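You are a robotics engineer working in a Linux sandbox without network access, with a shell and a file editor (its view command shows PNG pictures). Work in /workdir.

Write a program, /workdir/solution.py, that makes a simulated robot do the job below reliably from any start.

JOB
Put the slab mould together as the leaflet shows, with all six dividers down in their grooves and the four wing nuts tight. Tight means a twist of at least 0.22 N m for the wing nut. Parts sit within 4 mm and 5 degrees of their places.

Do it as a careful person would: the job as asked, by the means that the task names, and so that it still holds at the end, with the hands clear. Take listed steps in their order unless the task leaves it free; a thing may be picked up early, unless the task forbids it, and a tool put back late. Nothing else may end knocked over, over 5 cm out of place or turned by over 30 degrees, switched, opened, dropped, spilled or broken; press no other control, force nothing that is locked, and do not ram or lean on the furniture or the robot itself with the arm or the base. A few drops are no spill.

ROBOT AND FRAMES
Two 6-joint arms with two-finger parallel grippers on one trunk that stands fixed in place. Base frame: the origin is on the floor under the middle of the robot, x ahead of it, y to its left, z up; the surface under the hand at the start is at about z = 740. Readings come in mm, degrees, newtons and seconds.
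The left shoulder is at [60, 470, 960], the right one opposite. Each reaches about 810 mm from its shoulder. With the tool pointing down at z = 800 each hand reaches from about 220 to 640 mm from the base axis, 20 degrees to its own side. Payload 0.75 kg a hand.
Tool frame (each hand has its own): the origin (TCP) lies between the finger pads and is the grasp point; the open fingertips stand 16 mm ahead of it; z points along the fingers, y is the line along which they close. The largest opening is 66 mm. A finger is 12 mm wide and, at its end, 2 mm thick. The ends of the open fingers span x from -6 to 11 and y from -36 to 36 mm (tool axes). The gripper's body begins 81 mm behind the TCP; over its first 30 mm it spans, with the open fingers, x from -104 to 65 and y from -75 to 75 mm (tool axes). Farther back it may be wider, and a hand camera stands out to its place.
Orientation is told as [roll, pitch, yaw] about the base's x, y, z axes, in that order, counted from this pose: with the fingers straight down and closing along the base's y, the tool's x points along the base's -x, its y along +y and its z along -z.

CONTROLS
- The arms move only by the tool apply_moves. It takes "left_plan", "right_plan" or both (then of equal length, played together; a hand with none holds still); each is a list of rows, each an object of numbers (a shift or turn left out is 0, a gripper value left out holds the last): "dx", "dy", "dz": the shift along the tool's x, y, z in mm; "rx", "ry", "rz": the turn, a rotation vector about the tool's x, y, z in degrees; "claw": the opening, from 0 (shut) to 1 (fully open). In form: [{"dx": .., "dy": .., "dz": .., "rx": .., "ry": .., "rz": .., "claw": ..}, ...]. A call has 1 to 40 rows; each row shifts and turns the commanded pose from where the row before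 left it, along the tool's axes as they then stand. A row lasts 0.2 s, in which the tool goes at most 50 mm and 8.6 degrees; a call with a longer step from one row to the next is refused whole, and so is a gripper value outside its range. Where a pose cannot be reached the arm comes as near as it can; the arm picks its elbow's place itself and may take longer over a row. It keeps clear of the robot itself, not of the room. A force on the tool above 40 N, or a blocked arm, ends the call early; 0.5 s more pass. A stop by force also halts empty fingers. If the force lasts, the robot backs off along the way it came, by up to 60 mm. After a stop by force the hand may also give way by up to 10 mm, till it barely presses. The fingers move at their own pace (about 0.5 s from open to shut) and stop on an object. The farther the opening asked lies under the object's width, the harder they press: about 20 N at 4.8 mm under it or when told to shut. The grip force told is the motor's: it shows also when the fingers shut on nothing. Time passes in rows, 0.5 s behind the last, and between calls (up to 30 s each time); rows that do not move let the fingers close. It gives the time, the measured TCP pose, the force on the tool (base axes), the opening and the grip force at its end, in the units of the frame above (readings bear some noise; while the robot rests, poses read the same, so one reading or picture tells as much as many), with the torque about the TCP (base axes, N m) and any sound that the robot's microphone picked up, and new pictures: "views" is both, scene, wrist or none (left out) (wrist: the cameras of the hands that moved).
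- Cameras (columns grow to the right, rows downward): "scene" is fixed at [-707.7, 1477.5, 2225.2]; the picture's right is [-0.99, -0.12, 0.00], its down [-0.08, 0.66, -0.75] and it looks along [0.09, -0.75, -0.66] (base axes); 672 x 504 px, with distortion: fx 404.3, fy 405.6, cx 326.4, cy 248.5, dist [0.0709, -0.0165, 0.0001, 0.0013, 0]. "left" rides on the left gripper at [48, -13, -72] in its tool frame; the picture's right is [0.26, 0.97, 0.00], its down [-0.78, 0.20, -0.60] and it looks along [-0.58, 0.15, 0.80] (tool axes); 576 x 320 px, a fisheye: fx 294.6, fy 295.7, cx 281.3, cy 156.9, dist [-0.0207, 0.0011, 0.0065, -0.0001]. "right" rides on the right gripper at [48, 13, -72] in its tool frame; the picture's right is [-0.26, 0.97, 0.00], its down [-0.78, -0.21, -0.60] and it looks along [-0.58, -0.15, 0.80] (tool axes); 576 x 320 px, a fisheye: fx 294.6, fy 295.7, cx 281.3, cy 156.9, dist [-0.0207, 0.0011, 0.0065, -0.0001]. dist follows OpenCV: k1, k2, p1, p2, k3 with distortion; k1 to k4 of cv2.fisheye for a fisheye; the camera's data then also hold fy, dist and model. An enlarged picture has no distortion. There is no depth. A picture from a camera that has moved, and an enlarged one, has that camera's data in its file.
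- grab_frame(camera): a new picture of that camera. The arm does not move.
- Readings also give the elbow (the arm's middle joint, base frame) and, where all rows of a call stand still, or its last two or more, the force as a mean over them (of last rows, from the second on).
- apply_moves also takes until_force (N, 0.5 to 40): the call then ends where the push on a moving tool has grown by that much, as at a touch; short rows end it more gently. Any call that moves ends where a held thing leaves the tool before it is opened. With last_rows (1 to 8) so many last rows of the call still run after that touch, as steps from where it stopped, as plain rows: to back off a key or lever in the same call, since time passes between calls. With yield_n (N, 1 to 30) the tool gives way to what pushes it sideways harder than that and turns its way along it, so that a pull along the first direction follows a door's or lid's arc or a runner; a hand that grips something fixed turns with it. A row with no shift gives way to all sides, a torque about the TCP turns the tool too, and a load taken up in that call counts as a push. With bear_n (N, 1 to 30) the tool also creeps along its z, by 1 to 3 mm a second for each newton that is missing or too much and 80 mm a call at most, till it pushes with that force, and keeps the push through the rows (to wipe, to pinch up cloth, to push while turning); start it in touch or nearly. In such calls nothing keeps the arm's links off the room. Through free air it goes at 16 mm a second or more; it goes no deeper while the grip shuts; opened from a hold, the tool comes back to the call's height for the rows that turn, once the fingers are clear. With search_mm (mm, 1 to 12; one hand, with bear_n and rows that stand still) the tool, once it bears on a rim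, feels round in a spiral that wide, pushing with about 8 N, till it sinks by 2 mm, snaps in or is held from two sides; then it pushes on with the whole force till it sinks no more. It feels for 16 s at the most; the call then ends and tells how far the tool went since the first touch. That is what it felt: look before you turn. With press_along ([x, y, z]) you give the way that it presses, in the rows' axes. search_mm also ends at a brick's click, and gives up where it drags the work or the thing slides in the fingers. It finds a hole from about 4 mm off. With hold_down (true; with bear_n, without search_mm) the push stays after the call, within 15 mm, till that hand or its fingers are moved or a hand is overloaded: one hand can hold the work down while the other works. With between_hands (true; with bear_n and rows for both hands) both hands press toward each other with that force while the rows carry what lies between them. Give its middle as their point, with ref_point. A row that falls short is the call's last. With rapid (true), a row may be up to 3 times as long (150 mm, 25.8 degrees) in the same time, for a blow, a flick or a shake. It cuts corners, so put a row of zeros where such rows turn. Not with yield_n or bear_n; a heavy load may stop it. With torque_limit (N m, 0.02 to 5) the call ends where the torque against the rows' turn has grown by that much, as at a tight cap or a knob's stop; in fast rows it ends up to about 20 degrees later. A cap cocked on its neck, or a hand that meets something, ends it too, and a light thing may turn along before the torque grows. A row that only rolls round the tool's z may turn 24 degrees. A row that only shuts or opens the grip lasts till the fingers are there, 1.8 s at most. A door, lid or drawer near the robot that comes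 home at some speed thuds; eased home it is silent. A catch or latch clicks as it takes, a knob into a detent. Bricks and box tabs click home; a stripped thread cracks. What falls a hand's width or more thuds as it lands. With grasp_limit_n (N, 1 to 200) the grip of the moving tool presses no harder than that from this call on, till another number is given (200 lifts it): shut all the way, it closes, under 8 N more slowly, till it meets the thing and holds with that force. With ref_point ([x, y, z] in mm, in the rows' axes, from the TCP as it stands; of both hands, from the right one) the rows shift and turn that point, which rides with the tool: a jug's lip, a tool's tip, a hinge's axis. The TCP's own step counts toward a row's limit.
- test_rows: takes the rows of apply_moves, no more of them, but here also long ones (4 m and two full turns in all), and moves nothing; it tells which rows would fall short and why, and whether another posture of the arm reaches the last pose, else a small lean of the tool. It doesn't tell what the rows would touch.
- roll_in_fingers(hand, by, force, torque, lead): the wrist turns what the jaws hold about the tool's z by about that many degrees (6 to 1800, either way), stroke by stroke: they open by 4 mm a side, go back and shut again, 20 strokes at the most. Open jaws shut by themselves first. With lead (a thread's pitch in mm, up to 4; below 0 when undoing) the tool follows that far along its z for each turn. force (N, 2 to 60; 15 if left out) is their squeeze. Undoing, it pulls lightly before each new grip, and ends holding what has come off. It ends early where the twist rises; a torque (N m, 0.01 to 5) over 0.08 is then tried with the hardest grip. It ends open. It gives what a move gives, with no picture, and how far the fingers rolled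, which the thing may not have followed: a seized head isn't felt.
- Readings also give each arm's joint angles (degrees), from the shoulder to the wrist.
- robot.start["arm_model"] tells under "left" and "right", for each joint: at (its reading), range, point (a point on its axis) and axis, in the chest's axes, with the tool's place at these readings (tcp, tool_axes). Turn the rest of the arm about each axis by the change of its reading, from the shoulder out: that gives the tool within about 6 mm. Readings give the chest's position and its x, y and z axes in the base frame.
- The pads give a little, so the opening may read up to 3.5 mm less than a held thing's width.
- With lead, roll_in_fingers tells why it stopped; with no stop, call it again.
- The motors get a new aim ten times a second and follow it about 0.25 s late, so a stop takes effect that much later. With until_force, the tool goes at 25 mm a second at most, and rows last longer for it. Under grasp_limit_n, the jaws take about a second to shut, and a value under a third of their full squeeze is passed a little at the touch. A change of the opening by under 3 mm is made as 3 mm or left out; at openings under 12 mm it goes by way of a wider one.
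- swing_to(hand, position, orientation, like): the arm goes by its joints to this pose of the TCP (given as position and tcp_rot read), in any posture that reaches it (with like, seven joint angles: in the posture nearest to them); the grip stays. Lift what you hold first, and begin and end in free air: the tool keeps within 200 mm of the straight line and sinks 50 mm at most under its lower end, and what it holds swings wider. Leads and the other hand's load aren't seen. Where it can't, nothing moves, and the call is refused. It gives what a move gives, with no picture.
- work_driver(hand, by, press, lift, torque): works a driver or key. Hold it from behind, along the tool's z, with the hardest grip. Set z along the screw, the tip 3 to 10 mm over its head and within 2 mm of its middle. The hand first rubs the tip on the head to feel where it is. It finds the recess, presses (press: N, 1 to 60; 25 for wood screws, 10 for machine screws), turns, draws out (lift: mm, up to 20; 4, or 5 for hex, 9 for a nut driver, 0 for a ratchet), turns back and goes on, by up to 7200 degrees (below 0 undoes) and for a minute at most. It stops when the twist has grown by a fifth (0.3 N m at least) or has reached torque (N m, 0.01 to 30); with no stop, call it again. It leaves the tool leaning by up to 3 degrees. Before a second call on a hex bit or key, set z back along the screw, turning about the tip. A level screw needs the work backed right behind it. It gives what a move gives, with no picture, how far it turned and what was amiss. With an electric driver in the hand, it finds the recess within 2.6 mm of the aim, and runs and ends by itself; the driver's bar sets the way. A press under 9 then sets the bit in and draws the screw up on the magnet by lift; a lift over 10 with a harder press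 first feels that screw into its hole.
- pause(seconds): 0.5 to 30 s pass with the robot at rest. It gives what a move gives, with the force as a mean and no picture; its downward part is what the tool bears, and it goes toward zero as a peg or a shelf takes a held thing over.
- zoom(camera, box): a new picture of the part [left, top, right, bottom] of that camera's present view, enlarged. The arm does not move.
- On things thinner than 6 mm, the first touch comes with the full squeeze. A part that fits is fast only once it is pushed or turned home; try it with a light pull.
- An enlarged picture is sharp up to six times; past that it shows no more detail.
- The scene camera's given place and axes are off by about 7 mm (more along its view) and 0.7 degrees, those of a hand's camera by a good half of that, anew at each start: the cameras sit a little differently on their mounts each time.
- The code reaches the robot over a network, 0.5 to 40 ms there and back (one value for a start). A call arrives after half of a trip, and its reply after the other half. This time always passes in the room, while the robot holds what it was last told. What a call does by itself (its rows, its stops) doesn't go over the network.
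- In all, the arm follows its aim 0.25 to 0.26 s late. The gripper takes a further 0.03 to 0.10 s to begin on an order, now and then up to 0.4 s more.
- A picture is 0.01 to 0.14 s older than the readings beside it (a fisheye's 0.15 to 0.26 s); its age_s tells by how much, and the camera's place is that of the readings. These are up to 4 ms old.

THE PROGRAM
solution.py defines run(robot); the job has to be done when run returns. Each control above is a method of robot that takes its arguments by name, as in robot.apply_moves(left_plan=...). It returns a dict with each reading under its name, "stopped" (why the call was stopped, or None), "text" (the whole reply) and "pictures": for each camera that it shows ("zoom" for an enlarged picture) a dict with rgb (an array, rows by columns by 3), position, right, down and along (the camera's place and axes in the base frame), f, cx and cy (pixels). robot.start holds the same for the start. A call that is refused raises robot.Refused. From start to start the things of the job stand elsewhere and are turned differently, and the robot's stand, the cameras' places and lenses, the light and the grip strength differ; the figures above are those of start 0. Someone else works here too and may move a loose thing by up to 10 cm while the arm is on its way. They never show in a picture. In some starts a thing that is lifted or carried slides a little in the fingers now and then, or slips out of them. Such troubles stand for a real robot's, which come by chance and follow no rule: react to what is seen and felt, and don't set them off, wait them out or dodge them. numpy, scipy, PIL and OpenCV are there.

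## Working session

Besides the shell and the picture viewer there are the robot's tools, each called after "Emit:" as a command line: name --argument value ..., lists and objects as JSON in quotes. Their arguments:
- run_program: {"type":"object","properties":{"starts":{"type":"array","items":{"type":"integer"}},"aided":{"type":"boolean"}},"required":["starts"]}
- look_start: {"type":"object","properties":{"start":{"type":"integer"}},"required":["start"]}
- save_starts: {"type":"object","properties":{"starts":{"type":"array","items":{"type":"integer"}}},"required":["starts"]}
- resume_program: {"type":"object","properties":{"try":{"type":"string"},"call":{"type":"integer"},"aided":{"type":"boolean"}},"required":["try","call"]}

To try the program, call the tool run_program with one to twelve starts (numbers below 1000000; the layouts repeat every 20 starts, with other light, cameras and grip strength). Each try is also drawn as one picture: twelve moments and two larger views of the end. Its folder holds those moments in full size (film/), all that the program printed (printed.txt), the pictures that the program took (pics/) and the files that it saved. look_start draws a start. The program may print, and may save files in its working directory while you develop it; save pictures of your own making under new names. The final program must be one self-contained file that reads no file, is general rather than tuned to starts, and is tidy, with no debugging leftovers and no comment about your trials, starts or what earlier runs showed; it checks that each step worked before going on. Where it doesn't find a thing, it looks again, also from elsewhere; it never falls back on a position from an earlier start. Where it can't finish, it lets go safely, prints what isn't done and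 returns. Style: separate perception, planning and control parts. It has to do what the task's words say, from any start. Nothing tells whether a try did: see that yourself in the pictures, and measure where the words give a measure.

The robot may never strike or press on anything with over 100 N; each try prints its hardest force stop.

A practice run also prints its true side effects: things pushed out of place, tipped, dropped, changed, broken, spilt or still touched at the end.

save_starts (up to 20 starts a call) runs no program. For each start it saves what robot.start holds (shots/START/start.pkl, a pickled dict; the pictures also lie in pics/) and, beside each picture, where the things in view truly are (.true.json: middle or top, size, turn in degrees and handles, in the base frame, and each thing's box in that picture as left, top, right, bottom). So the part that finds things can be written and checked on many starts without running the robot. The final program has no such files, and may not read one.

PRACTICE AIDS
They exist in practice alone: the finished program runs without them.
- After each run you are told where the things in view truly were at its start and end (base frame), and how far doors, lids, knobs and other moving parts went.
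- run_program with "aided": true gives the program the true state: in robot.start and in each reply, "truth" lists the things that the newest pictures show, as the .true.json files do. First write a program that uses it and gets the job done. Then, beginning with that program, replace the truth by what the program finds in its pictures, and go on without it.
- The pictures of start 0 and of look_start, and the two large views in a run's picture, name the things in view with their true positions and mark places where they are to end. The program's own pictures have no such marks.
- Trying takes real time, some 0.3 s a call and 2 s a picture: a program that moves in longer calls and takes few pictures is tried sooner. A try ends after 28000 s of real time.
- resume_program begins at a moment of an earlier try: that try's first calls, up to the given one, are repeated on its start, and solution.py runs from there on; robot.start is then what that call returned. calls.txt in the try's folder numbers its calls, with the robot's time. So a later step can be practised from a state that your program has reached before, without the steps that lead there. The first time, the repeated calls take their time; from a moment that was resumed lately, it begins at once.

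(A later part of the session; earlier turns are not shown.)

```bash
cd /workdir; cat src/a_common.py src/b_shapes.py src/c_arm.py
```

```text
"""Assemble the slab mould with two arms.

The file has five parts: geometry (poses, meshes, the arms), perception (a joint
estimate of the things and of the arms' errors, fed by edges in the pictures),
planning (grips, reach, clearance), control (moves and skills) and the job.
Lengths are in mm and angles in degrees throughout.
"""
import copy
import itertools

import cv2
import numpy as np
from scipy import ndimage
from scipy.spatial.transform import Rotation

# ----------------------------------------------------------------------------
# Geometry: poses
# ----------------------------------------------------------------------------

HANDS = ("left", "right")
OTHER = {"left": "right", "right": "left"}
RAD = np.pi / 180
UP = np.array([0.0, 0.0, 1.0])


def shift(x=0.0, y=0.0, z=0.0):
    T = np.eye(4)
    T[:3, 3] = x, y, z
    return T


def _turn(i, j, angle):
    T = np.eye(4)
    T[i, i] = T[j, j] = np.cos(angle * RAD)
    T[j, i] = np.sin(angle * RAD)
    T[i, j] = -T[j, i]
    return T


def rot_x(angle):
    return _turn(1, 2, angle)


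def rot_y(angle):
    return _turn(2, 0, angle)


def rot_z(angle):
    return _turn(0, 1, angle)


def inv(T):
    out = np.eye(4)
    out[:3, :3] = T[:3, :3].T
    out[:3, 3] = -T[:3, :3].T @ T[:3, 3]
    return out


def to_pose(v):
    """The pose for a shift and a rotation vector."""
    T = shift(*v[:3])
    T[:3, :3] = cv2.Rodrigues(np.asarray(v[3:], float) * RAD)[0]
    return T


def to_vector(T):
    return np.r_[T[:3, 3], Rotation.from_matrix(T[:3, :3]).as_rotvec(degrees=True)]


def apply(T, points):
    return np.asarray(points, float) @ T[:3, :3].T + T[:3, 3]


def blend(A, B, share):
    """The pose that lies this share of the way from A to B."""
    return A @ to_pose(to_vector(inv(A) @ B) * share)


def turn_about(point, vector):
    """The rotation by a rotation vector about a point."""
    return shift(*point) @ to_pose(np.r_[0, 0, 0, vector]) @ shift(*-np.asarray(point))


def adjoint(T):
    """Maps a small motion in the frame T to a twist about the world's origin."""
    R, t = T[:3, :3], T[:3, 3]
    A = np.zeros((6, 6))
    A[:3, :3] = R
    A[:3, 3:] = np.cross(t, R.T).T * RAD
    A[3:, 3:] = R * RAD
    return A


def norm(v):
    return np.linalg.norm(v, axis=-1)


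def unit(v):
    v = np.asarray(v, float)
    return v / (norm(v)[..., None] + 1e-12)


def wrap(angle, period=360.0):
    return (angle + period / 2) % period - period / 2


def yaw_of(T):
    return np.arctan2(T[1, 0], T[0, 0]) / RAD


def bearing(start, end):
    return np.arctan2(end[1] - start[1], end[0] - start[0]) / RAD


def angle_between(a, b):
    return np.arccos(np.clip(unit(a) @ unit(b), -1, 1)) / RAD


def tilt_of(T):
    return angle_between(T[:3, 2], UP)


def planar(x, y, z, yaw):
    return shift(x, y, z) @ rot_z(yaw)


# ----------------------------------------------------------------------------
# Geometry: the things as meshes
# ----------------------------------------------------------------------------

TABLE_Z = 740.0
BASE_SIZE = (320.0, 226.0, 18.0)
STUD_U, STUD_V, STUD_TOP = 139.0, 95.0, 80.0
HEIGHT = 50.0
MOULD_TOP = BASE_SIZE[2] + HEIGHT
HOLDER_FLOOR = 10.0
END_U = 119.0
LONG_V = 29.0
SHORT_U = (-69.0, -23.0, 23.0, 69.0)
GROOVE_DEPTH, END_GROOVE, GROOVE = 6.0, 13.5, 5.5
SLOT, SLOT_DEPTH, LEAD_IN, CORNER = 5.8, 25.7, 2.0, 2.0
LENGTH = {"side": 304.0, "end": 179.0, "long": 235.0, "short": 179.0}
THICKNESS = {"side": 20.0, "end": 12.0, "long": 4.0, "short": 4.0}
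LOOSE = (*LENGTH, "nut")
HUB_RADIUS, HUB_HEIGHT, BORE_RADIUS, WING_THICKNESS, WING_SPAN = 8.5, 12.0, 3.25, 5.7, 40.0
WING = [(6.0, 2.6), (13.8, 4.4), (19.8, 12.0), (19.8, 20.2), (18.8, 22.7), (16.5, 23.8), (12.2, 23.8), (10.0, 22.6),
        (6.0, 12.0)]
NUT_MIDDLE = np.array([0.0, 0.0, 12.0])
TIP_Z = 15.5
MAX_GAP = 66.0

# Colour of an upward face, and how much darker (in log brightness) an upright one is.
MATERIALS = {
    "table": ((135, 148, 150), 0.0),
    "base": ((238, 208, 135), 0.6),
    "holder": ((205, 172, 102), 0.45),
    "side": ((250, 218, 135), 0.7),
    "sink": ((200, 170, 95), 0.0),
    "end": ((188, 138, 92), 0.6),
    "long": ((245, 243, 238), 0.45),
    "short": ((120, 165, 198), 0.65),
    "steel": ((150, 140, 118), 0.0),
    "nut": ((58, 60, 63), 0.0),
    "bore": ((22, 20, 18), 0.0),
    "robot": ((38, 36, 34), 0.0),
}


def tones(rgb, floor=12.0):
    """Log brightness, red against green and blue against both."""
    r, g, b = np.moveaxis(np.log(np.asarray(rgb, np.float32) + np.float32(floor)), -1, 0)
    return np.stack([0.3 * r + 0.55 * g + 0.15 * b, r - g, b - (r + g) / 2], -1)


def triangulate(ring):
    """Ear clipping of a flat ring of points."""
    normal = np.cross(ring, np.roll(ring, -1, 0)).sum(0)
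    left, out = list(range(len(ring))), []
    while len(left) > 2:
        for k in range(len(left)):
            ear = [left[k - 1], left[k], left[(k + 1) % len(left)]]
            a, b, c = ring[ear]
            rest = ring[[i for i in left if i not in ear]]
            sides = [np.cross(q - p, rest - p) @ normal > -1e-6 for p, q in ((a, b), (b, c), (c, a))]
            if np.cross(b - a, c - b) @ normal > 1e-6 and not np.all(sides, 0).any():
                out.append(ear)
                left.pop(k)
                break
        else:
            break
    return out


class Mesh:
    """Triangles that hide and collide, and edges that are looked for in pictures."""

    def __init__(self):
        self.tris, self.tri_look, self.edges, self.solids = [], [], [], []

    def loft(self, low, high, material, blur=0.05, solid=True):
        """Add the solid between two rings. blur: how ill-defined its edges are (None: not sought)."""
        low, high = np.array(low, float), np.array(high, float)
        if np.cross(low, np.roll(low, -1, 0)).sum(0) @ (high - low).mean(0) < 0:
            low, high = low[::-1], high[::-1]
        low2, high2 = np.roll(low, -1, 0), np.roll(high, -1, 0)
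        wall = unit(np.cross(high2 - low, high - low2))
        cap = unit(np.cross(low, low2).sum(0))
        ears = np.array(triangulate(low))
        tris = [*np.stack([low, low2, high2], 1), *np.stack([low, high2, high], 1),
                *high[ears], *low[ears[:, ::-1]]]
        colour, shade = MATERIALS[material]
        self.tris += tris
        self.tri_look += [np.r_[tones(colour), shade]] * len(tris)
        if blur is not None:
            for i in range(len(low)):
                self.edges += [(low[i], low2[i], wall[i], -cap, blur), (high[i], high2[i], wall[i], cap, blur),
                               (low[i], high[i], wall[i], wall[i - 1], blur)]
        if solid:
            both = np.r_[low, high]
            self.solids.append((both.min(0), both.max(0)))
        return self

    def upright(self, outline, z0, z1, material, **how):
        return self.loft([(x, y, z0) for x, y in outline], [(x, y, z1) for x, y in outline], material, **how)

    def plate(self, outline, thickness, material, **how):
        return self.loft([(x, -thickness / 2, z) for x, z in outline],
                         [(x, thickness / 2, z) for x, z in outline], material, **how)

    def box(self, xs, ys, zs, material, **how):
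        return self.upright(rectangle(xs, ys), *zs, material, **how)

    def done(self):
        self.tris, self.tri_look = np.array(self.tris), np.array(self.tri_look)
        self.normals = unit(np.cross(self.tris[:, 1] - self.tris[:, 0], self.tris[:, 2] - self.tris[:, 0]))
        corners = self.tris.reshape(-1, 3)
        self.low, self.high = corners.min(0), corners.max(0)
        self.centre, self.radius = (self.low + self.high) / 2, norm(self.high - self.low) / 2
        self.solids = np.array(self.solids)
        rows = [np.zeros((0, 15))]
        for index, (a, b, n0, n1, blur) in enumerate(self.edges):
            count = max(1, int(norm(b - a) / 1.2))
            share = (np.arange(count)[:, None] + 0.5) / count
            rows.append(np.c_[a + share * (b - a), np.tile(np.r_[(b - a) / count, n0, n1, blur, index], (count, 1)),
                              np.arange(count) - count // 2])
        self.samples = np.concatenate(rows)
        return self


def rectangle(xs, ys):
    return [(xs[0], ys[0]), (xs[1], ys[0]), (xs[1], ys[1]), (xs[0], ys[1])]


def circle(x, y, radius, count=20):
    angles = (np.arange(count) + 0.5) * 2 * np.pi / count
    return np.c_[x + radius * np.cos(angles), y + radius * np.sin(angles)]


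def wall_mesh(kind, grooves):
    """A wall along x that stands on z = 0, with its grooves (place, width) towards +y."""
    a, b = LENGTH[kind] / 2, THICKNESS[kind] / 2
    outline = [(a, b), (a, -b), (-a, -b), (-a, b)]
    for x, width in sorted(grooves):
        outline += [(x - width / 2, b), (x - width / 2, b - GROOVE_DEPTH),
                    (x + width / 2, b - GROOVE_DEPTH), (x + width / 2, b)]
    mesh = Mesh().upright(outline, 0, HEIGHT, kind)
    if kind == "side":
        for x in (-STUD_U, STUD_U):
            mesh.upright(circle(x, 0, 5.6), HEIGHT - 0.5, HEIGHT + 0.01, "sink", blur=0.1, solid=False)
    return mesh.done()


def divider_mesh(kind, slots, open_at_top):
    a = LENGTH[kind] / 2
    outline = [(a - CORNER, 0), (a, CORNER), (a, HEIGHT - CORNER), (a - CORNER, HEIGHT), (CORNER - a, HEIGHT),
               (-a, HEIGHT - CORNER), (-a, CORNER), (CORNER - a, 0)]
    for x in sorted(slots):
        w = SLOT / 2
        outline += [(x - w - LEAD_IN, 0), (x - w, 1.5 * LEAD_IN), (x - w, SLOT_DEPTH),
                    (x + w, SLOT_DEPTH), (x + w, 1.5 * LEAD_IN), (x + w + LEAD_IN, 0)]
    if open_at_top:
        outline = [(x, HEIGHT - z) for x, z in outline]
    return Mesh().plate(outline, THICKNESS[kind], kind).done()


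STUDS = [(u * STUD_U, v * STUD_V) for u in (-1, 1) for v in (-1, 1)]


def base_mesh():
    a, b, top = BASE_SIZE[0] / 2, BASE_SIZE[1] / 2, BASE_SIZE[2]
    mesh = Mesh().box((-a, a), (-b, b), (0, top), "base", blur=0.2)
    for u, v in STUDS:
        mesh.upright(circle(u, v, 3.0, 12), top, STUD_TOP - 1.0, "steel", blur=0.15)
    return mesh.done()


def holder_mesh(size, slots, ribs):
    """A floor with ribs across it that leave a gap for each part."""
    a, b = size[0] / 2, size[1] / 2
    mesh = Mesh().box((-a, a), (-b, b), (0, HOLDER_FLOOR), "holder", blur=0.25)
    bounds = sorted([-b, b] + [y + sign * (THICKNESS[kind] / 2 + 1) for kind, _, y in slots for sign in (-1, 1)])
    for x, ys in itertools.product(ribs, zip(bounds[::2], bounds[1::2])):
        mesh.box((x - 7, x + 7), ys, (HOLDER_FLOOR, 24.0), "holder", blur=None)
    return mesh.done()


def nut_mesh():
    mesh = Mesh().upright(circle(0, 0, HUB_RADIUS), 0, HUB_HEIGHT, "nut", blur=0.1)
    mesh.upright(circle(0, 0, BORE_RADIUS, 16), -0.01, HUB_HEIGHT + 0.01, "bore", blur=0.1, solid=False)
    for sign in (-1, 1):
        mesh.plate([(sign * x, z) for x, z in WING], WING_THICKNESS, "nut", blur=0.25)
    return mesh.done()


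# Sections of a finger: tool z, x from and to, inner and outer face from the half opening.
FINGER = [(TIP_Z, -1.9, 7.8, 0.0, 1.3), (-27.5, -17.0, 16.9, 4.2, 19.6), (-58.0, -28.0, 33.0, 6.5, 26.0)]
# Boxes of the gripper's rail, body, bracket and camera.
PALM = [((-24, 28), (-76, 76), (-102, -76)), ((-26, 30), (-26, 26), (-215, -102)),
        ((-106, -26), (-26, 26), (-145, -92)), ((28, 67), (-34, 34), (-111, -65))]


def finger_mesh(sign):
    rings = [[(x, sign * y, z) for x, y in rectangle((x0, x1), (y0, y1))] for z, x0, x1, y0, y1 in FINGER]
    return Mesh().loft(rings[0], rings[1], "robot", blur=0.1).loft(rings[1], rings[2], "robot", blur=None).done()


def palm_mesh():
    mesh = Mesh()
    for xs, ys, zs in PALM:
        mesh.box(xs, ys, zs, "robot", blur=None)
    return mesh.done()


def build_meshes():
    return {
        "base": base_mesh(),
        "side": wall_mesh("side", [(-END_U, END_GROOVE), (END_U, END_GROOVE)] + [(u, GROOVE) for u in SHORT_U]),
        "end": wall_mesh("end", [(-LONG_V, GROOVE), (LONG_V, GROOVE)]),
        "long": divider_mesh("long", SHORT_U, True),
        "short": divider_mesh("short", (-LONG_V, LONG_V), False),
        "nut": nut_mesh(),
        "wall holder": holder_mesh(WALL_HOLDER, WALL_SLOTS, (-5, 115)),
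        "divider holder": holder_mesh(DIVIDER_HOLDER, DIVIDER_SLOTS, (-48, 48)),
        "finger+": finger_mesh(1),
        "finger-": finger_mesh(-1),
        "palm": palm_mesh(),
    }


# The holders' frames have x along the parts that stand in them. Slots: kind and place.
WALL_HOLDER, DIVIDER_HOLDER = (310.0, 190.0), (245.0, 236.0)
WALL_SLOTS = [("end", 55.0, -70.0), ("end", 55.0, -26.0), ("side", 0.0, 20.0), ("side", 0.0, 70.0)]
DIVIDER_SLOTS = [(kind, 0.0, y) for kind, y in zip(["long"] * 2 + ["short"] * 4, range(100, -101, -40))]

SLOTS = {"base": [], "wall holder": WALL_SLOTS, "divider holder": DIVIDER_SLOTS}

MESHES = build_meshes()


# ----------------------------------------------------------------------------
# Geometry: the arms
# ----------------------------------------------------------------------------

TOOL_DOWN = rot_y(180)
COMPLIANCE = 1 / (np.array([75.0, 480.0, 400.0, 40.0, 90.0, 11.0]) * RAD)


def read_pose(reply, hand):
    roll, pitch, yaw = reply[hand + "_tcp_rot"]
    return shift(*reply[hand + "_position"]) @ rot_z(yaw) @ rot_y(pitch) @ rot_x(roll) @ TOOL_DOWN


def tool_pose(point, heading, lean=0.0):
    """The tool with its camera looking along a heading, the fingers leaning that way by lean."""
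    return shift(*point) @ rot_z(heading) @ rot_y(-lean) @ TOOL_DOWN


class Arm:
    """Waist, shoulder and elbow, then a spherical wrist."""

    def __init__(self, start, hand):
        model = start["arm_model"][hand]
        points = np.array(model["point"]) + np.round(start["chest position"])
        self.shoulder = points[1]
        self.mirror = np.sign(model["axis"][0][2])
        upper = points[3] - points[1]
        self.upper, self.fore = norm(upper), norm(points[5] - points[3])
        self.tool = norm(np.subtract(model["tcp"], model["point"][5]))
        heading = rot_z(self.mirror * model["at"][0])[:3, 0]
        self.crook = np.arctan2(upper @ heading, upper[2]) / RAD - model["at"][1]
        self.low, self.high = np.delete(np.array(model["range"]), 2, 0).T
        self.reach = self.upper + self.fore
        self.hand = hand

    def read(self, reply):
        """The joint readings, refined by the finer reading of the tool's pose."""
        q = np.delete(np.array(reply[self.hand + "_joint angles"], float), 2)
        T = self.forward(q)
        J = np.linalg.solve(adjoint(T), self.twists(q))
        miss = to_vector(inv(T) @ read_pose(reply, self.hand))
        return q + np.linalg.solve(J.T @ J + 0.02 * np.eye(6), J.T @ miss)

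    def frames(self, q):
        """The frame behind each joint, and the tool's."""
        waist = shift(*self.shoulder) @ rot_z(self.mirror * q[0])
        upper = waist @ rot_y(q[1] + self.crook)
        fore = upper @ shift(z=self.upper) @ rot_y(q[2] - self.crook)
        roll = fore @ shift(z=self.fore) @ rot_z(self.mirror * q[3])
        wrist = roll @ rot_y(q[4])
        return waist, upper, fore, roll, wrist, wrist @ rot_z(self.mirror * q[5]) @ shift(z=self.tool)

    def forward(self, q):
        return self.frames(q)[-1]

    def twists(self, q):
        """The tool's twist about the world's origin for a degree of each joint."""
        frames = np.array(self.frames(q))
        axes = np.array([T[:3, 1] if k in (1, 2, 4) else self.mirror * T[:3, 2] for k, T in enumerate(frames)])
        return np.r_[np.cross(frames[:, :3, 3], axes).T, axes.T] * RAD

    def stretch(self, T):
        """How far the wrist is from the shoulder."""
        return norm(T[:3, 3] - self.tool * T[:3, 2] - self.shoulder)

    def inverse(self, T):
        """Joint angles with the elbow up and the wrist bent down; None beyond reach."""
        w = T[:3, 3] - self.tool * T[:3, 2] - self.shoulder
        cosine = (w @ w - self.upper ** 2 - self.fore ** 2) / (2 * self.upper * self.fore)
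        if abs(cosine) >= 1:
            return None
        bend = np.arccos(cosine)
        heading = np.arctan2(w[1], w[0]) / RAD
        lean = (np.arctan2(np.hypot(w[0], w[1]), w[2])
                - np.arctan2(self.fore * np.sin(bend), self.upper + self.fore * cosine)) / RAD
        M = (rot_z(heading) @ rot_y(lean + bend / RAD))[:3, :3].T @ T[:3, :3]
        return np.array([self.mirror * heading, lean - self.crook, bend / RAD + self.crook,
                         self.mirror * np.arctan2(M[1, 2], M[0, 2]) / RAD, np.arccos(np.clip(M[2, 2], -1, 1)) / RAD,
                         self.mirror * np.arctan2(M[2, 1], -M[2, 0]) / RAD])

    def yielding(self, q, force):
        """How far the joints give way when the tool exerts this force."""
        if force is None:
            return np.zeros(6)
        wrench = np.r_[force, np.cross(self.forward(q)[:3, 3], force)]
        return COMPLIANCE * (wrench @ self.twists(q)) / RAD / 1000

    def load(self, q):
        """Gravity's moment on each joint, for a unit weight at each of three places along the arm."""
        frames = self.frames(q)
        places = [frames[2][:3, 3], frames[3][:3, 3], apply(frames[5], (-10, 0, -110))]
        twists = self.twists(q) / RAD
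        moments = np.array([-(twists[:3].T + np.cross(twists[3:].T, p))[:, 2] for p in places]) / 300
        moments[0, 2:] = 0
        return moments
```

```bash
cd /workdir; cat src/d_belief.py src/e_vision.py
```

```text
# ----------------------------------------------------------------------------
# Perception: what is believed about the things and the arms' errors
# ----------------------------------------------------------------------------

OFFSET_SPREAD = np.array([1.5, 1.5, 1.5, 3.0, 2.5, 3.0])
SAG_MEAN = np.zeros(4)
SAG_SPREAD = np.array([1.0, 1.0, 1.5, 1.5])
SLACK_SPREAD = np.array([0.3, 0.3, 0.3, 0.5, 0.5, 0.5])
MOUNT_SPREAD = (3.0, 3.0, 3.0, 0.4, 0.4, 0.4)


class Body:
    """A thing, its pose in its parent's frame (a body, a hand or None) and its rows in the state."""

    def __init__(self, kind, rows):
        self.kind, self.rows = kind, rows
        self.mesh = MESHES.get(kind)
        self.parent, self.local, self.known = None, np.eye(4), False


class Belief:
    """One Gaussian over the arms' joint errors, the cameras' mounts and all poses."""

    def __init__(self, start):
        self.arms = {hand: Arm(start, hand) for hand in HANDS}
        self.mean, self.cov = np.zeros(0), np.zeros((0, 0))
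        self.bodies, self.rows, self.joints, self.gap = {}, {}, {}, {}
        self.front, self.back = 200.0, 1000.0
        for hand in HANDS:
            self.rows[hand] = self._grow(np.r_[OFFSET_SPREAD, SAG_SPREAD, SLACK_SPREAD])
            self.mean[self.rows[hand][6:10]] = SAG_MEAN
            self.joints[hand] = self.arms[hand].read(start)
            mount = inv(read_pose(start, hand)) @ camera_pose(start["pictures"][hand])
            self.put(hand + " camera", "camera", hand, mount, MOUNT_SPREAD)
            self.put(hand + " palm", "palm", hand, np.eye(4), np.zeros(6))
        self.follow(start)

    def _grow(self, spread):
        rows = len(self.mean) + np.arange(len(spread))
        self.mean = np.r_[self.mean, np.zeros(len(spread))]
        self.cov = np.pad(self.cov, (0, len(spread)))
        self.cov[rows, rows] = np.square(spread)
        return rows

    def put(self, name, kind, parent, local, spread):
        """Start a body's estimate afresh."""
        if name not in self.bodies:
            self.bodies[name] = Body(kind, self._grow(np.zeros(6)))
        body = self.bodies[name]
        body.parent, body.local, body.known = parent, local, True
        self.cov[body.rows, :] = self.cov[:, body.rows] = 0
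        self.cov[body.rows, body.rows] = np.square(spread)

    def put_as_seen(self, name, kind, T, camera, spread):
        """Start the estimate of a thing on a level surface that shares the error of the camera that saw it."""
        self.put(name, kind, None, T, np.zeros(6))
        eye, twist = self.frame(camera)
        ray = (T - eye)[:3, 3]
        moved = twist[:3] + np.cross(twist[3:].T, T[:3, 3]).T
        moved -= np.outer(ray, moved[2] / ray[2])
        change = np.eye(len(self.mean))
        change[self.bodies[name].rows] = np.r_[T[:3, :3].T @ moved, np.outer(T[2, :3], twist[5] / RAD)]
        self.cov = change @ self.cov @ change.T
        self.loosen(name, spread)

    def loosen(self, name, spread, about=(0, 0, 0)):
        """Allow for an unseen motion of the body, in its own axes, that turns it about one of its points."""
        rows = self.bodies[name].rows
        root = np.linalg.solve(adjoint(np.eye(4)), adjoint(shift(*about))) * spread
        self.cov[np.ix_(rows, rows)] += root @ root.T

    def forget(self, name):
        self.bodies[name].known = False

    def children(self, name):
        return [other for other, body in self.bodies.items() if body.parent == name and body.known]

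    def copy(self):
        """A belief of its own, to try an idea on."""
        twin = copy.copy(self)
        twin.mean, twin.cov, twin.joints, twin.gap = self.mean.copy(), self.cov.copy(), {**self.joints}, {**self.gap}
        twin.bodies = {name: copy.copy(body) for name, body in self.bodies.items()}
        return twin

    def adopt(self, twin):
        vars(self).update(vars(twin))

    def attach(self, name, parent):
        """Let the body ride with another parent from now on, where it is."""
        body = self.bodies[name]
        T, twist = self.frame(name)
        above, above_twist = self.frame(parent)
        change = np.eye(len(self.mean))
        change[body.rows] = np.linalg.solve(adjoint(T), twist - above_twist)
        self.cov = change @ self.cov @ change.T
        body.parent, body.local = parent, inv(above) @ T

    def follow(self, reply):
        """Take new readings: a joint that has moved has a new share of slack."""
        for hand in HANDS:
            q = self.arms[hand].read(reply)
            keep = np.exp(-np.abs(q - self.joints[hand]) / 6.0 - 0.002)
            rows = self.rows[hand][10:]
            self.mean[rows] *= keep
            self.cov[rows, :] *= keep[:, None]
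            self.cov[:, rows] *= keep
            self.cov[rows, rows] += (1 - keep ** 2) * SLACK_SPREAD ** 2
            self.joints[hand], self.gap[hand] = q, reply[hand + "_finger_gap"]
            for sign, kind in ((1, "finger+"), (-1, "finger-")):
                self.put(f"{hand} {kind}", kind, hand, shift(y=sign * self.gap[hand] / 2), (0, 0.1, 0, 0, 0, 0))

    def error_terms(self, hand, q):
        """How the joints' true angles depart from the readings q, per unit of the arm's rows."""
        load = self.arms[hand].load(q)
        sag = np.zeros((6, 4))
        sag[1:5] = np.diag([0.4 * load[0, 1] + 0.3 * load[1, 1] + 0.5 * load[2, 1],
                            0.4 * load[1, 2] + 0.6 * load[2, 2], 3 * load[2, 3], 3 * load[2, 4]])
        return np.c_[np.eye(6), sag, np.eye(6)]

    def true_joints(self, hand, q):
        return q + self.error_terms(hand, q) @ self.mean[self.rows[hand]]

    def readings_for(self, hand, T):
        """What the joints read when the tool truly has this pose; None beyond reach."""
        true = q = self.arms[hand].inverse(T)
        if true is not None:
            q = 2 * true - self.true_joints(hand, true)
        return q

    def frame(self, name, step=None):
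        """World pose of a body or hand, and its twist per unit of each state; step: a trial change."""
        twist = np.zeros((6, len(self.mean)))
        if name is None:
            return np.eye(4), twist
        if name in HANDS:
            rows, q = self.rows[name], self.joints[name]
            terms = self.error_terms(name, q)
            q = q + terms @ (self.mean[rows] + (0 if step is None else step[rows]))
            twist[:, rows] = self.arms[name].twists(q) @ terms
            return self.arms[name].forward(q), twist
        body = self.bodies[name]
        above, twist = self.frame(body.parent, step)
        T = above @ body.local
        if step is not None:
            T = T @ to_pose(step[body.rows])
        twist[:, body.rows] += adjoint(T)
        return T, twist

    def pose(self, name):
        if name is None:
            return np.eye(4)
        if name in HANDS:
            return self.arms[name].forward(self.true_joints(name, self.joints[name]))
        return self.pose(self.bodies[name].parent) @ self.bodies[name].local

    def doubt(self, name, other=None):
        """Standard deviations of a body's pose against another's, in its own axes."""
        T, twist = self.frame(name)
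        J = np.linalg.solve(adjoint(T), twist - self.frame(other)[1])
        return np.sqrt(np.maximum(np.diag(J @ self.cov @ J.T), 0))

    def commit(self, step, cov):
        self.mean += step
        self.cov = (cov + cov.T) / 2
        for body in self.bodies.values():
            body.local = body.local @ to_pose(step[body.rows])
            self.mean[body.rows] = 0

    def carrier(self, name):
        """The hand that a body rides with, if any."""
        while name is not None and name not in HANDS:
            name = self.bodies[name].parent
        return name

    def visible(self):
        """The bodies with a mesh whose place is known."""
        return [name for name, body in self.bodies.items() if body.known and body.mesh is not None
                and (body.parent not in self.bodies or self.bodies[body.parent].known)]


# ----------------------------------------------------------------------------
# Perception: fitting the meshes' edges to pictures
# ----------------------------------------------------------------------------

TABLE_TONE = tones(MATERIALS["table"][0])


def camera_pose(picture):
    u, _, vt = np.linalg.svd(np.c_[picture["right"], picture["down"], picture["along"]])
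    T = shift(*picture["position"])
    T[:3, :3] = u @ vt
    return T


class View:
    """A picture with its lens."""

    def __init__(self, picture, camera):
        self.camera = camera + " camera"
        self.rgb = np.asarray(picture["rgb"])
        self.size = np.array(self.rgb.shape[1::-1])
        self.focal = np.array([picture["f"], picture.get("fy", picture["f"])])
        self.centre = np.array([picture["cx"], picture["cy"]])
        self.model, self.dist = picture.get("model"), picture.get("dist")
        self.level = max(np.percentile(self.rgb[::4, ::4, 1], 75), 4.0)
        self.tones = tones(self.rgb, max(0.08 * self.level, 4.0))

    def project(self, points):
        """Pixels of points that are given in the camera's frame."""
        xy, z, k = points[..., :2], points[..., 2:], self.dist
        if self.model == "fisheye":
            r = norm(xy)[..., None] + 1e-9
            t = np.minimum(np.arctan2(r, z), 1.5)
            flat = xy / r * t * (1 + t ** 2 * (k[0] + t ** 2 * (k[1] + t ** 2 * (k[2] + t ** 2 * k[3]))))
        else:
            flat = xy / np.maximum(z, 1e-3)
            if k is not None:
                r2 = np.minimum((flat ** 2).sum(-1, keepdims=True), 2.0)
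                x, y = flat[..., :1], flat[..., 1:]
                flat = flat * (1 + r2 * (k[0] + r2 * (k[1] + r2 * k[4]))) + np.concatenate(
                    [2 * k[2] * x * y + k[3] * (r2 + 2 * x * x), k[2] * (r2 + 2 * y * y) + 2 * k[3] * x * y], -1)
        return flat * self.focal + self.centre

    def inside(self, pixels, border=2):
        return ((pixels > border) & (pixels < self.size - 1 - border)).all(-1)

    def read(self, pixels, image=None):
        """The picture's tones at these pixels (rows by columns by 2)."""
        return cv2.remap(self.tones if image is None else image, pixels.astype(np.float32), None,
                         cv2.INTER_LINEAR, borderMode=cv2.BORDER_REPLICATE)


def cast(origin, rays, placed):
    """Distance to, expected tone of and index of the first of the placed (mesh, pose) on each ray."""
    depth = np.full(len(rays), 1e5)
    tone = np.tile(TABLE_TONE, (len(rays), 1))
    owner = np.full(len(rays), -1)
    for index, (mesh, T) in enumerate(placed):
        eye, local = (origin - T[:3, 3]) @ T[:3, :3], rays @ T[:3, :3]
        with np.errstate(divide="ignore", invalid="ignore"):
            t0, t1 = (mesh.low - eye) / local, (mesh.high - eye) / local
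        enter, leave = np.minimum(t0, t1).max(1), np.maximum(t0, t1).min(1)
        near = np.flatnonzero((enter <= leave) & (leave > 0) & (enter < depth))
        facing = np.flatnonzero(((mesh.tris[:, 0] - eye) * mesh.normals).sum(1) < -1e-6)
        if not len(near) or not len(facing):
            continue
        tris, normals, local = mesh.tris[facing] - eye, mesh.normals[facing], local[near]
        hit = np.ones((len(near), len(facing)), bool)
        for k in range(3):
            hit &= local @ np.cross(tris[:, k], tris[:, (k + 1) % 3]).T <= 0
        distance = np.where(hit, (tris[:, 0] * normals).sum(1) / np.minimum(local @ normals.T, -1e-9), 1e6)
        first = distance.argmin(1)
        distance = distance[np.arange(len(near)), first]
        nearer = distance < depth[near]
        near, first = near[nearer], facing[first[nearer]]
        depth[near], owner[near] = distance[nearer], index
        tone[near] = mesh.tri_look[first, :3]
        tone[near, 0] -= mesh.tri_look[first, 3] * (1 - np.clip(mesh.normals[first] @ T[2, :3], 0, 1))
    return depth, tone, owner


class Edges:
    """Points on the edges that a view should show, with the contrast expected across each."""

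    def __init__(self, view, frames, meshes, sought, spacing):
        camera, camera_twist = frames[view.camera]
        back, origin = inv(camera), camera[:3, 3]
        rows = [np.zeros((0, 9))]
        for index, name in enumerate(meshes):
            if name not in sought:
                continue
            T, s = back @ frames[name][0], meshes[name].samples
            sight = s[:, :3] - inv(T)[:3, 3]
            s = s[np.minimum((sight * s[:, 6:9]).sum(1), (sight * s[:, 9:12]).sum(1)) < 0]
            points, along = apply(T, s[:, :3]), s[:, 3:6] @ T[:3, :3].T
            pixels = view.project(points)
            pitch = norm(view.project(points + 0.1 * along) - pixels) * 10 + 1e-6
            every = 2.0 ** np.clip(np.round(np.log2(spacing / pitch)), 0, 6)
            keep = view.inside(pixels, 4) & (points[:, 2] > 15) & (s[:, 14] % every == 0) & (pitch > 0.15)
            rows.append(np.c_[points, along, s[:, 12], index * 1000 + s[:, 13], np.full(len(s), index)][keep])
        rows = np.concatenate(rows)
        points = rows[:, :3]
        pixels = view.project(points)
        slope = np.stack([view.project(points + d) - pixels for d in 0.01 * np.eye(3)], -1) * 100
        tangent = unit(np.einsum("nij,nj->ni", slope, rows[:, 3:6]))
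        normal = np.c_[-tangent[:, 1], tangent[:, 0]]
        gradient = np.einsum("ni,nij->nj", normal, slope) @ camera[:3, :3].T
        world = apply(camera, points)
        pixel_step = gradient / (gradient ** 2).sum(1, keepdims=True)
        rays = unit(world - origin + np.array([-2.2, -0.15, 0.15, 2.2])[:, None, None] * pixel_step)
        placed = [(mesh, frames[name][0]) for name, mesh in meshes.items()]
        depth, tone, owner = cast(origin, rays.reshape(-1, 3), placed)
        depth, tone, owner = depth.reshape(4, -1), tone.reshape(4, -1, 3), owner.reshape(4, -1)
        contrast = tone[2] - tone[1]
        keep = ((depth[1:3].max(0) > norm(world - origin) - 0.6) & (owner[1:3] == rows[:, 8]).any(0)
                & (norm(contrast) > 0.13) & (norm(tone[0] - tone[1]) < 0.12) & (norm(tone[3] - tone[2]) < 0.12))
        names = np.array(list(meshes))
        self.view, self.name, self.edge = view, names[rows[keep, 8].astype(int)], rows[keep, 7].astype(int)
        self.pixels, self.normal, self.tangent = pixels[keep], normal[keep], tangent[keep]
        self.world, self.contrast, self.scale = world[keep], contrast[keep], norm(gradient[keep])
        self.blur = rows[keep, 6] * self.scale
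        screw = np.c_[gradient, np.cross(world, gradient)][keep]
        self.jacobian = np.zeros((len(screw), camera_twist.shape[1]))
        for name in set(self.name):
            self.jacobian[self.name == name] = screw[self.name == name] @ (frames[name][1] - camera_twist)

    def peaks(self, reach, count):
        """Offsets along the normals, and strengths, of the best edges of the expected kind."""
        if not len(self.pixels):
            return np.zeros((0, count)), np.zeros((0, count))
        steps = np.arange(-reach - 3, reach + 4)
        line = self.pixels[:, None] + steps[:, None] * self.normal[:, None]
        profile = sum(self.view.read(line + k * self.tangent[:, None]) for k in (-1.6, 0, 1.6)) / 3
        slope = ndimage.gaussian_filter1d(profile, 0.9, axis=1, order=1) * 3.0
        answer = np.einsum("nkc,nc->nk", slope, unit(self.contrast))
        before, here, after = answer[:, :-2], answer[:, 1:-1], answer[:, 2:]
        agreement = np.clip(here / (norm(slope[:, 1:-1]) + 1e-6), 0, 1)
        enough = 0.3 * norm(self.contrast)[:, None]
        strength = np.where((here > before) & (here >= after) & (here > 0.04) & self.view.inside(line[:, 1:-1]),
                            agreement ** 2 * here ** 2 / (here ** 2 + enough ** 2), 0)
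        offset = steps[1:-1] + 0.5 * (after - before) / np.maximum(2 * here - before - after, 1e-6)
        best = np.argsort(-strength, 1)[:, :count]
        return np.take_along_axis(offset, best, 1).clip(-reach - 3, reach + 3), np.take_along_axis(strength, best, 1)

    def weights(self):
        """Points on one edge share its bias, so many of them count for little more than a few."""
        _, which, counts = np.unique(self.edge, return_inverse=True, return_counts=True)
        return 1 / (0.4 ** 2 + counts[which] * (0.1 ** 2 + self.blur ** 2))


def pull(offsets, strengths, predicted, width):
    """Where the peaks within about a width draw each point, and how surely."""
    w = strengths * np.exp(-0.5 * ((offsets - predicted[..., None]) / width[..., None]) ** 2)
    total = w.sum(-1)
    return (w * offsets).sum(-1) / (total + 1e-9), total / (total + 0.15), w.max(-1)


def align(A, start, offsets, strengths, weights, blur, reach, tries):
    """Find z near zero (unit prior) so that A (z - start) meets the peaks. Gives z and the points' weights."""
    u, s, vt = np.linalg.svd(A, full_matrices=False)
    basis = vt[s > 0.02].T
    B, here = (A @ basis).astype(np.float32), A @ start
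    offsets, strengths = (offsets + here[:, None]).astype(np.float32), strengths.astype(np.float32)
    size = basis.shape[1]
    z = np.random.default_rng(0).normal(size=(tries, size)) * np.linspace(0.3, 1.2, tries)[:, None]
    z[0] = start @ basis
    final = np.hypot(0.8, blur).astype(np.float32)
    width = max(reach / (5.0 if tries > 1 else 3.0), 1.0)
    for stage in range(14):
        widths = np.maximum(width, final)
        target, sure, best = pull(offsets, strengths, z @ B.T, widths)
        if stage >= 3 and len(z) > 3:
            order = np.argsort(-(best.sum(1) - 0.5 * (z ** 2).sum(1)))[:max(3, len(z) * 2 // 3)]
            z, target, sure = z[order], target[order], sure[order]
        w = sure * weights / (1 + weights * 4 * (widths - final) ** 2)
        H = (w[:, None, :].astype(np.float32) * B.T) @ B + np.eye(size)
        z = np.linalg.solve(H, ((w * target) @ B)[..., None])[..., 0]
        width *= 0.75
    best = pull(offsets, strengths, z @ B.T, final)[2]
    k = np.argmax(best.sum(1) - 0.5 * (z ** 2).sum(1))
    return basis @ z[k], w[k], pull(offsets, strengths, B @ z[k], 1.5 * final)[2]


class Fit:
    """The change of the belief that best explains some views, and how well each body then shows."""

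    def __init__(self, belief, views, sought=None, tries=60):
        self.belief = belief
        meshes = {name: belief.bodies[name].mesh for name in belief.visible()}
        sought = set(meshes if sought is None else sought)
        values, vectors = np.linalg.eigh(belief.cov)
        root = vectors[:, values > 1e-10] * np.sqrt(values[values > 1e-10])
        z = np.zeros(root.shape[1])
        self.step, self.cov, self.seen, self.surprise, self.score = root @ z, belief.cov, {}, 0.0, 0.0
        reach = None
        for stage in range(5):
            frames = {name: belief.frame(name, root @ z) for name in [*meshes, *(v.camera for v in views)]}
            self.edges = [Edges(view, frames, meshes, sought, 6.0 if stage else 9.0) for view in views]
            A = np.concatenate([e.jacobian for e in self.edges]) @ root
            if len(A) < 8:
                return
            wide = stage == 0 or reach > 12
            if stage == 0:
                reach = int(np.clip(2.5 * np.percentile(norm(A), 90), 5, 60))
            else:
                reach = max(4, reach // 3)
            offsets, strengths = (np.concatenate(x) for x in zip(*(e.peaks(reach, 3 + reach // 10)
                                                                   for e in self.edges)))
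            found, w, match = align(A, z, offsets, strengths, np.concatenate([e.weights() for e in self.edges]),
                                    np.concatenate([e.blur for e in self.edges]), reach,
                                    tries if stage == 0 and reach > 5 else 1)
            moved, z = np.percentile(np.abs(A @ (found - z)), 95), found
            if moved < 1.0 and not wide:
                break
        self.step, self.surprise, self.match, self.score = root @ z, z @ z, match, match.sum()
        self.cov = root @ np.linalg.solve(np.eye(len(z)) + (A.T * w) @ A, root.T)
        names = np.concatenate([e.name for e in self.edges])
        self.seen = {name: (int((names == name).sum()), float((match[names == name] > 0.25).mean()))
                     for name in set(names)}

    def commit(self):
        self.belief.commit(self.step, self.cov)
```

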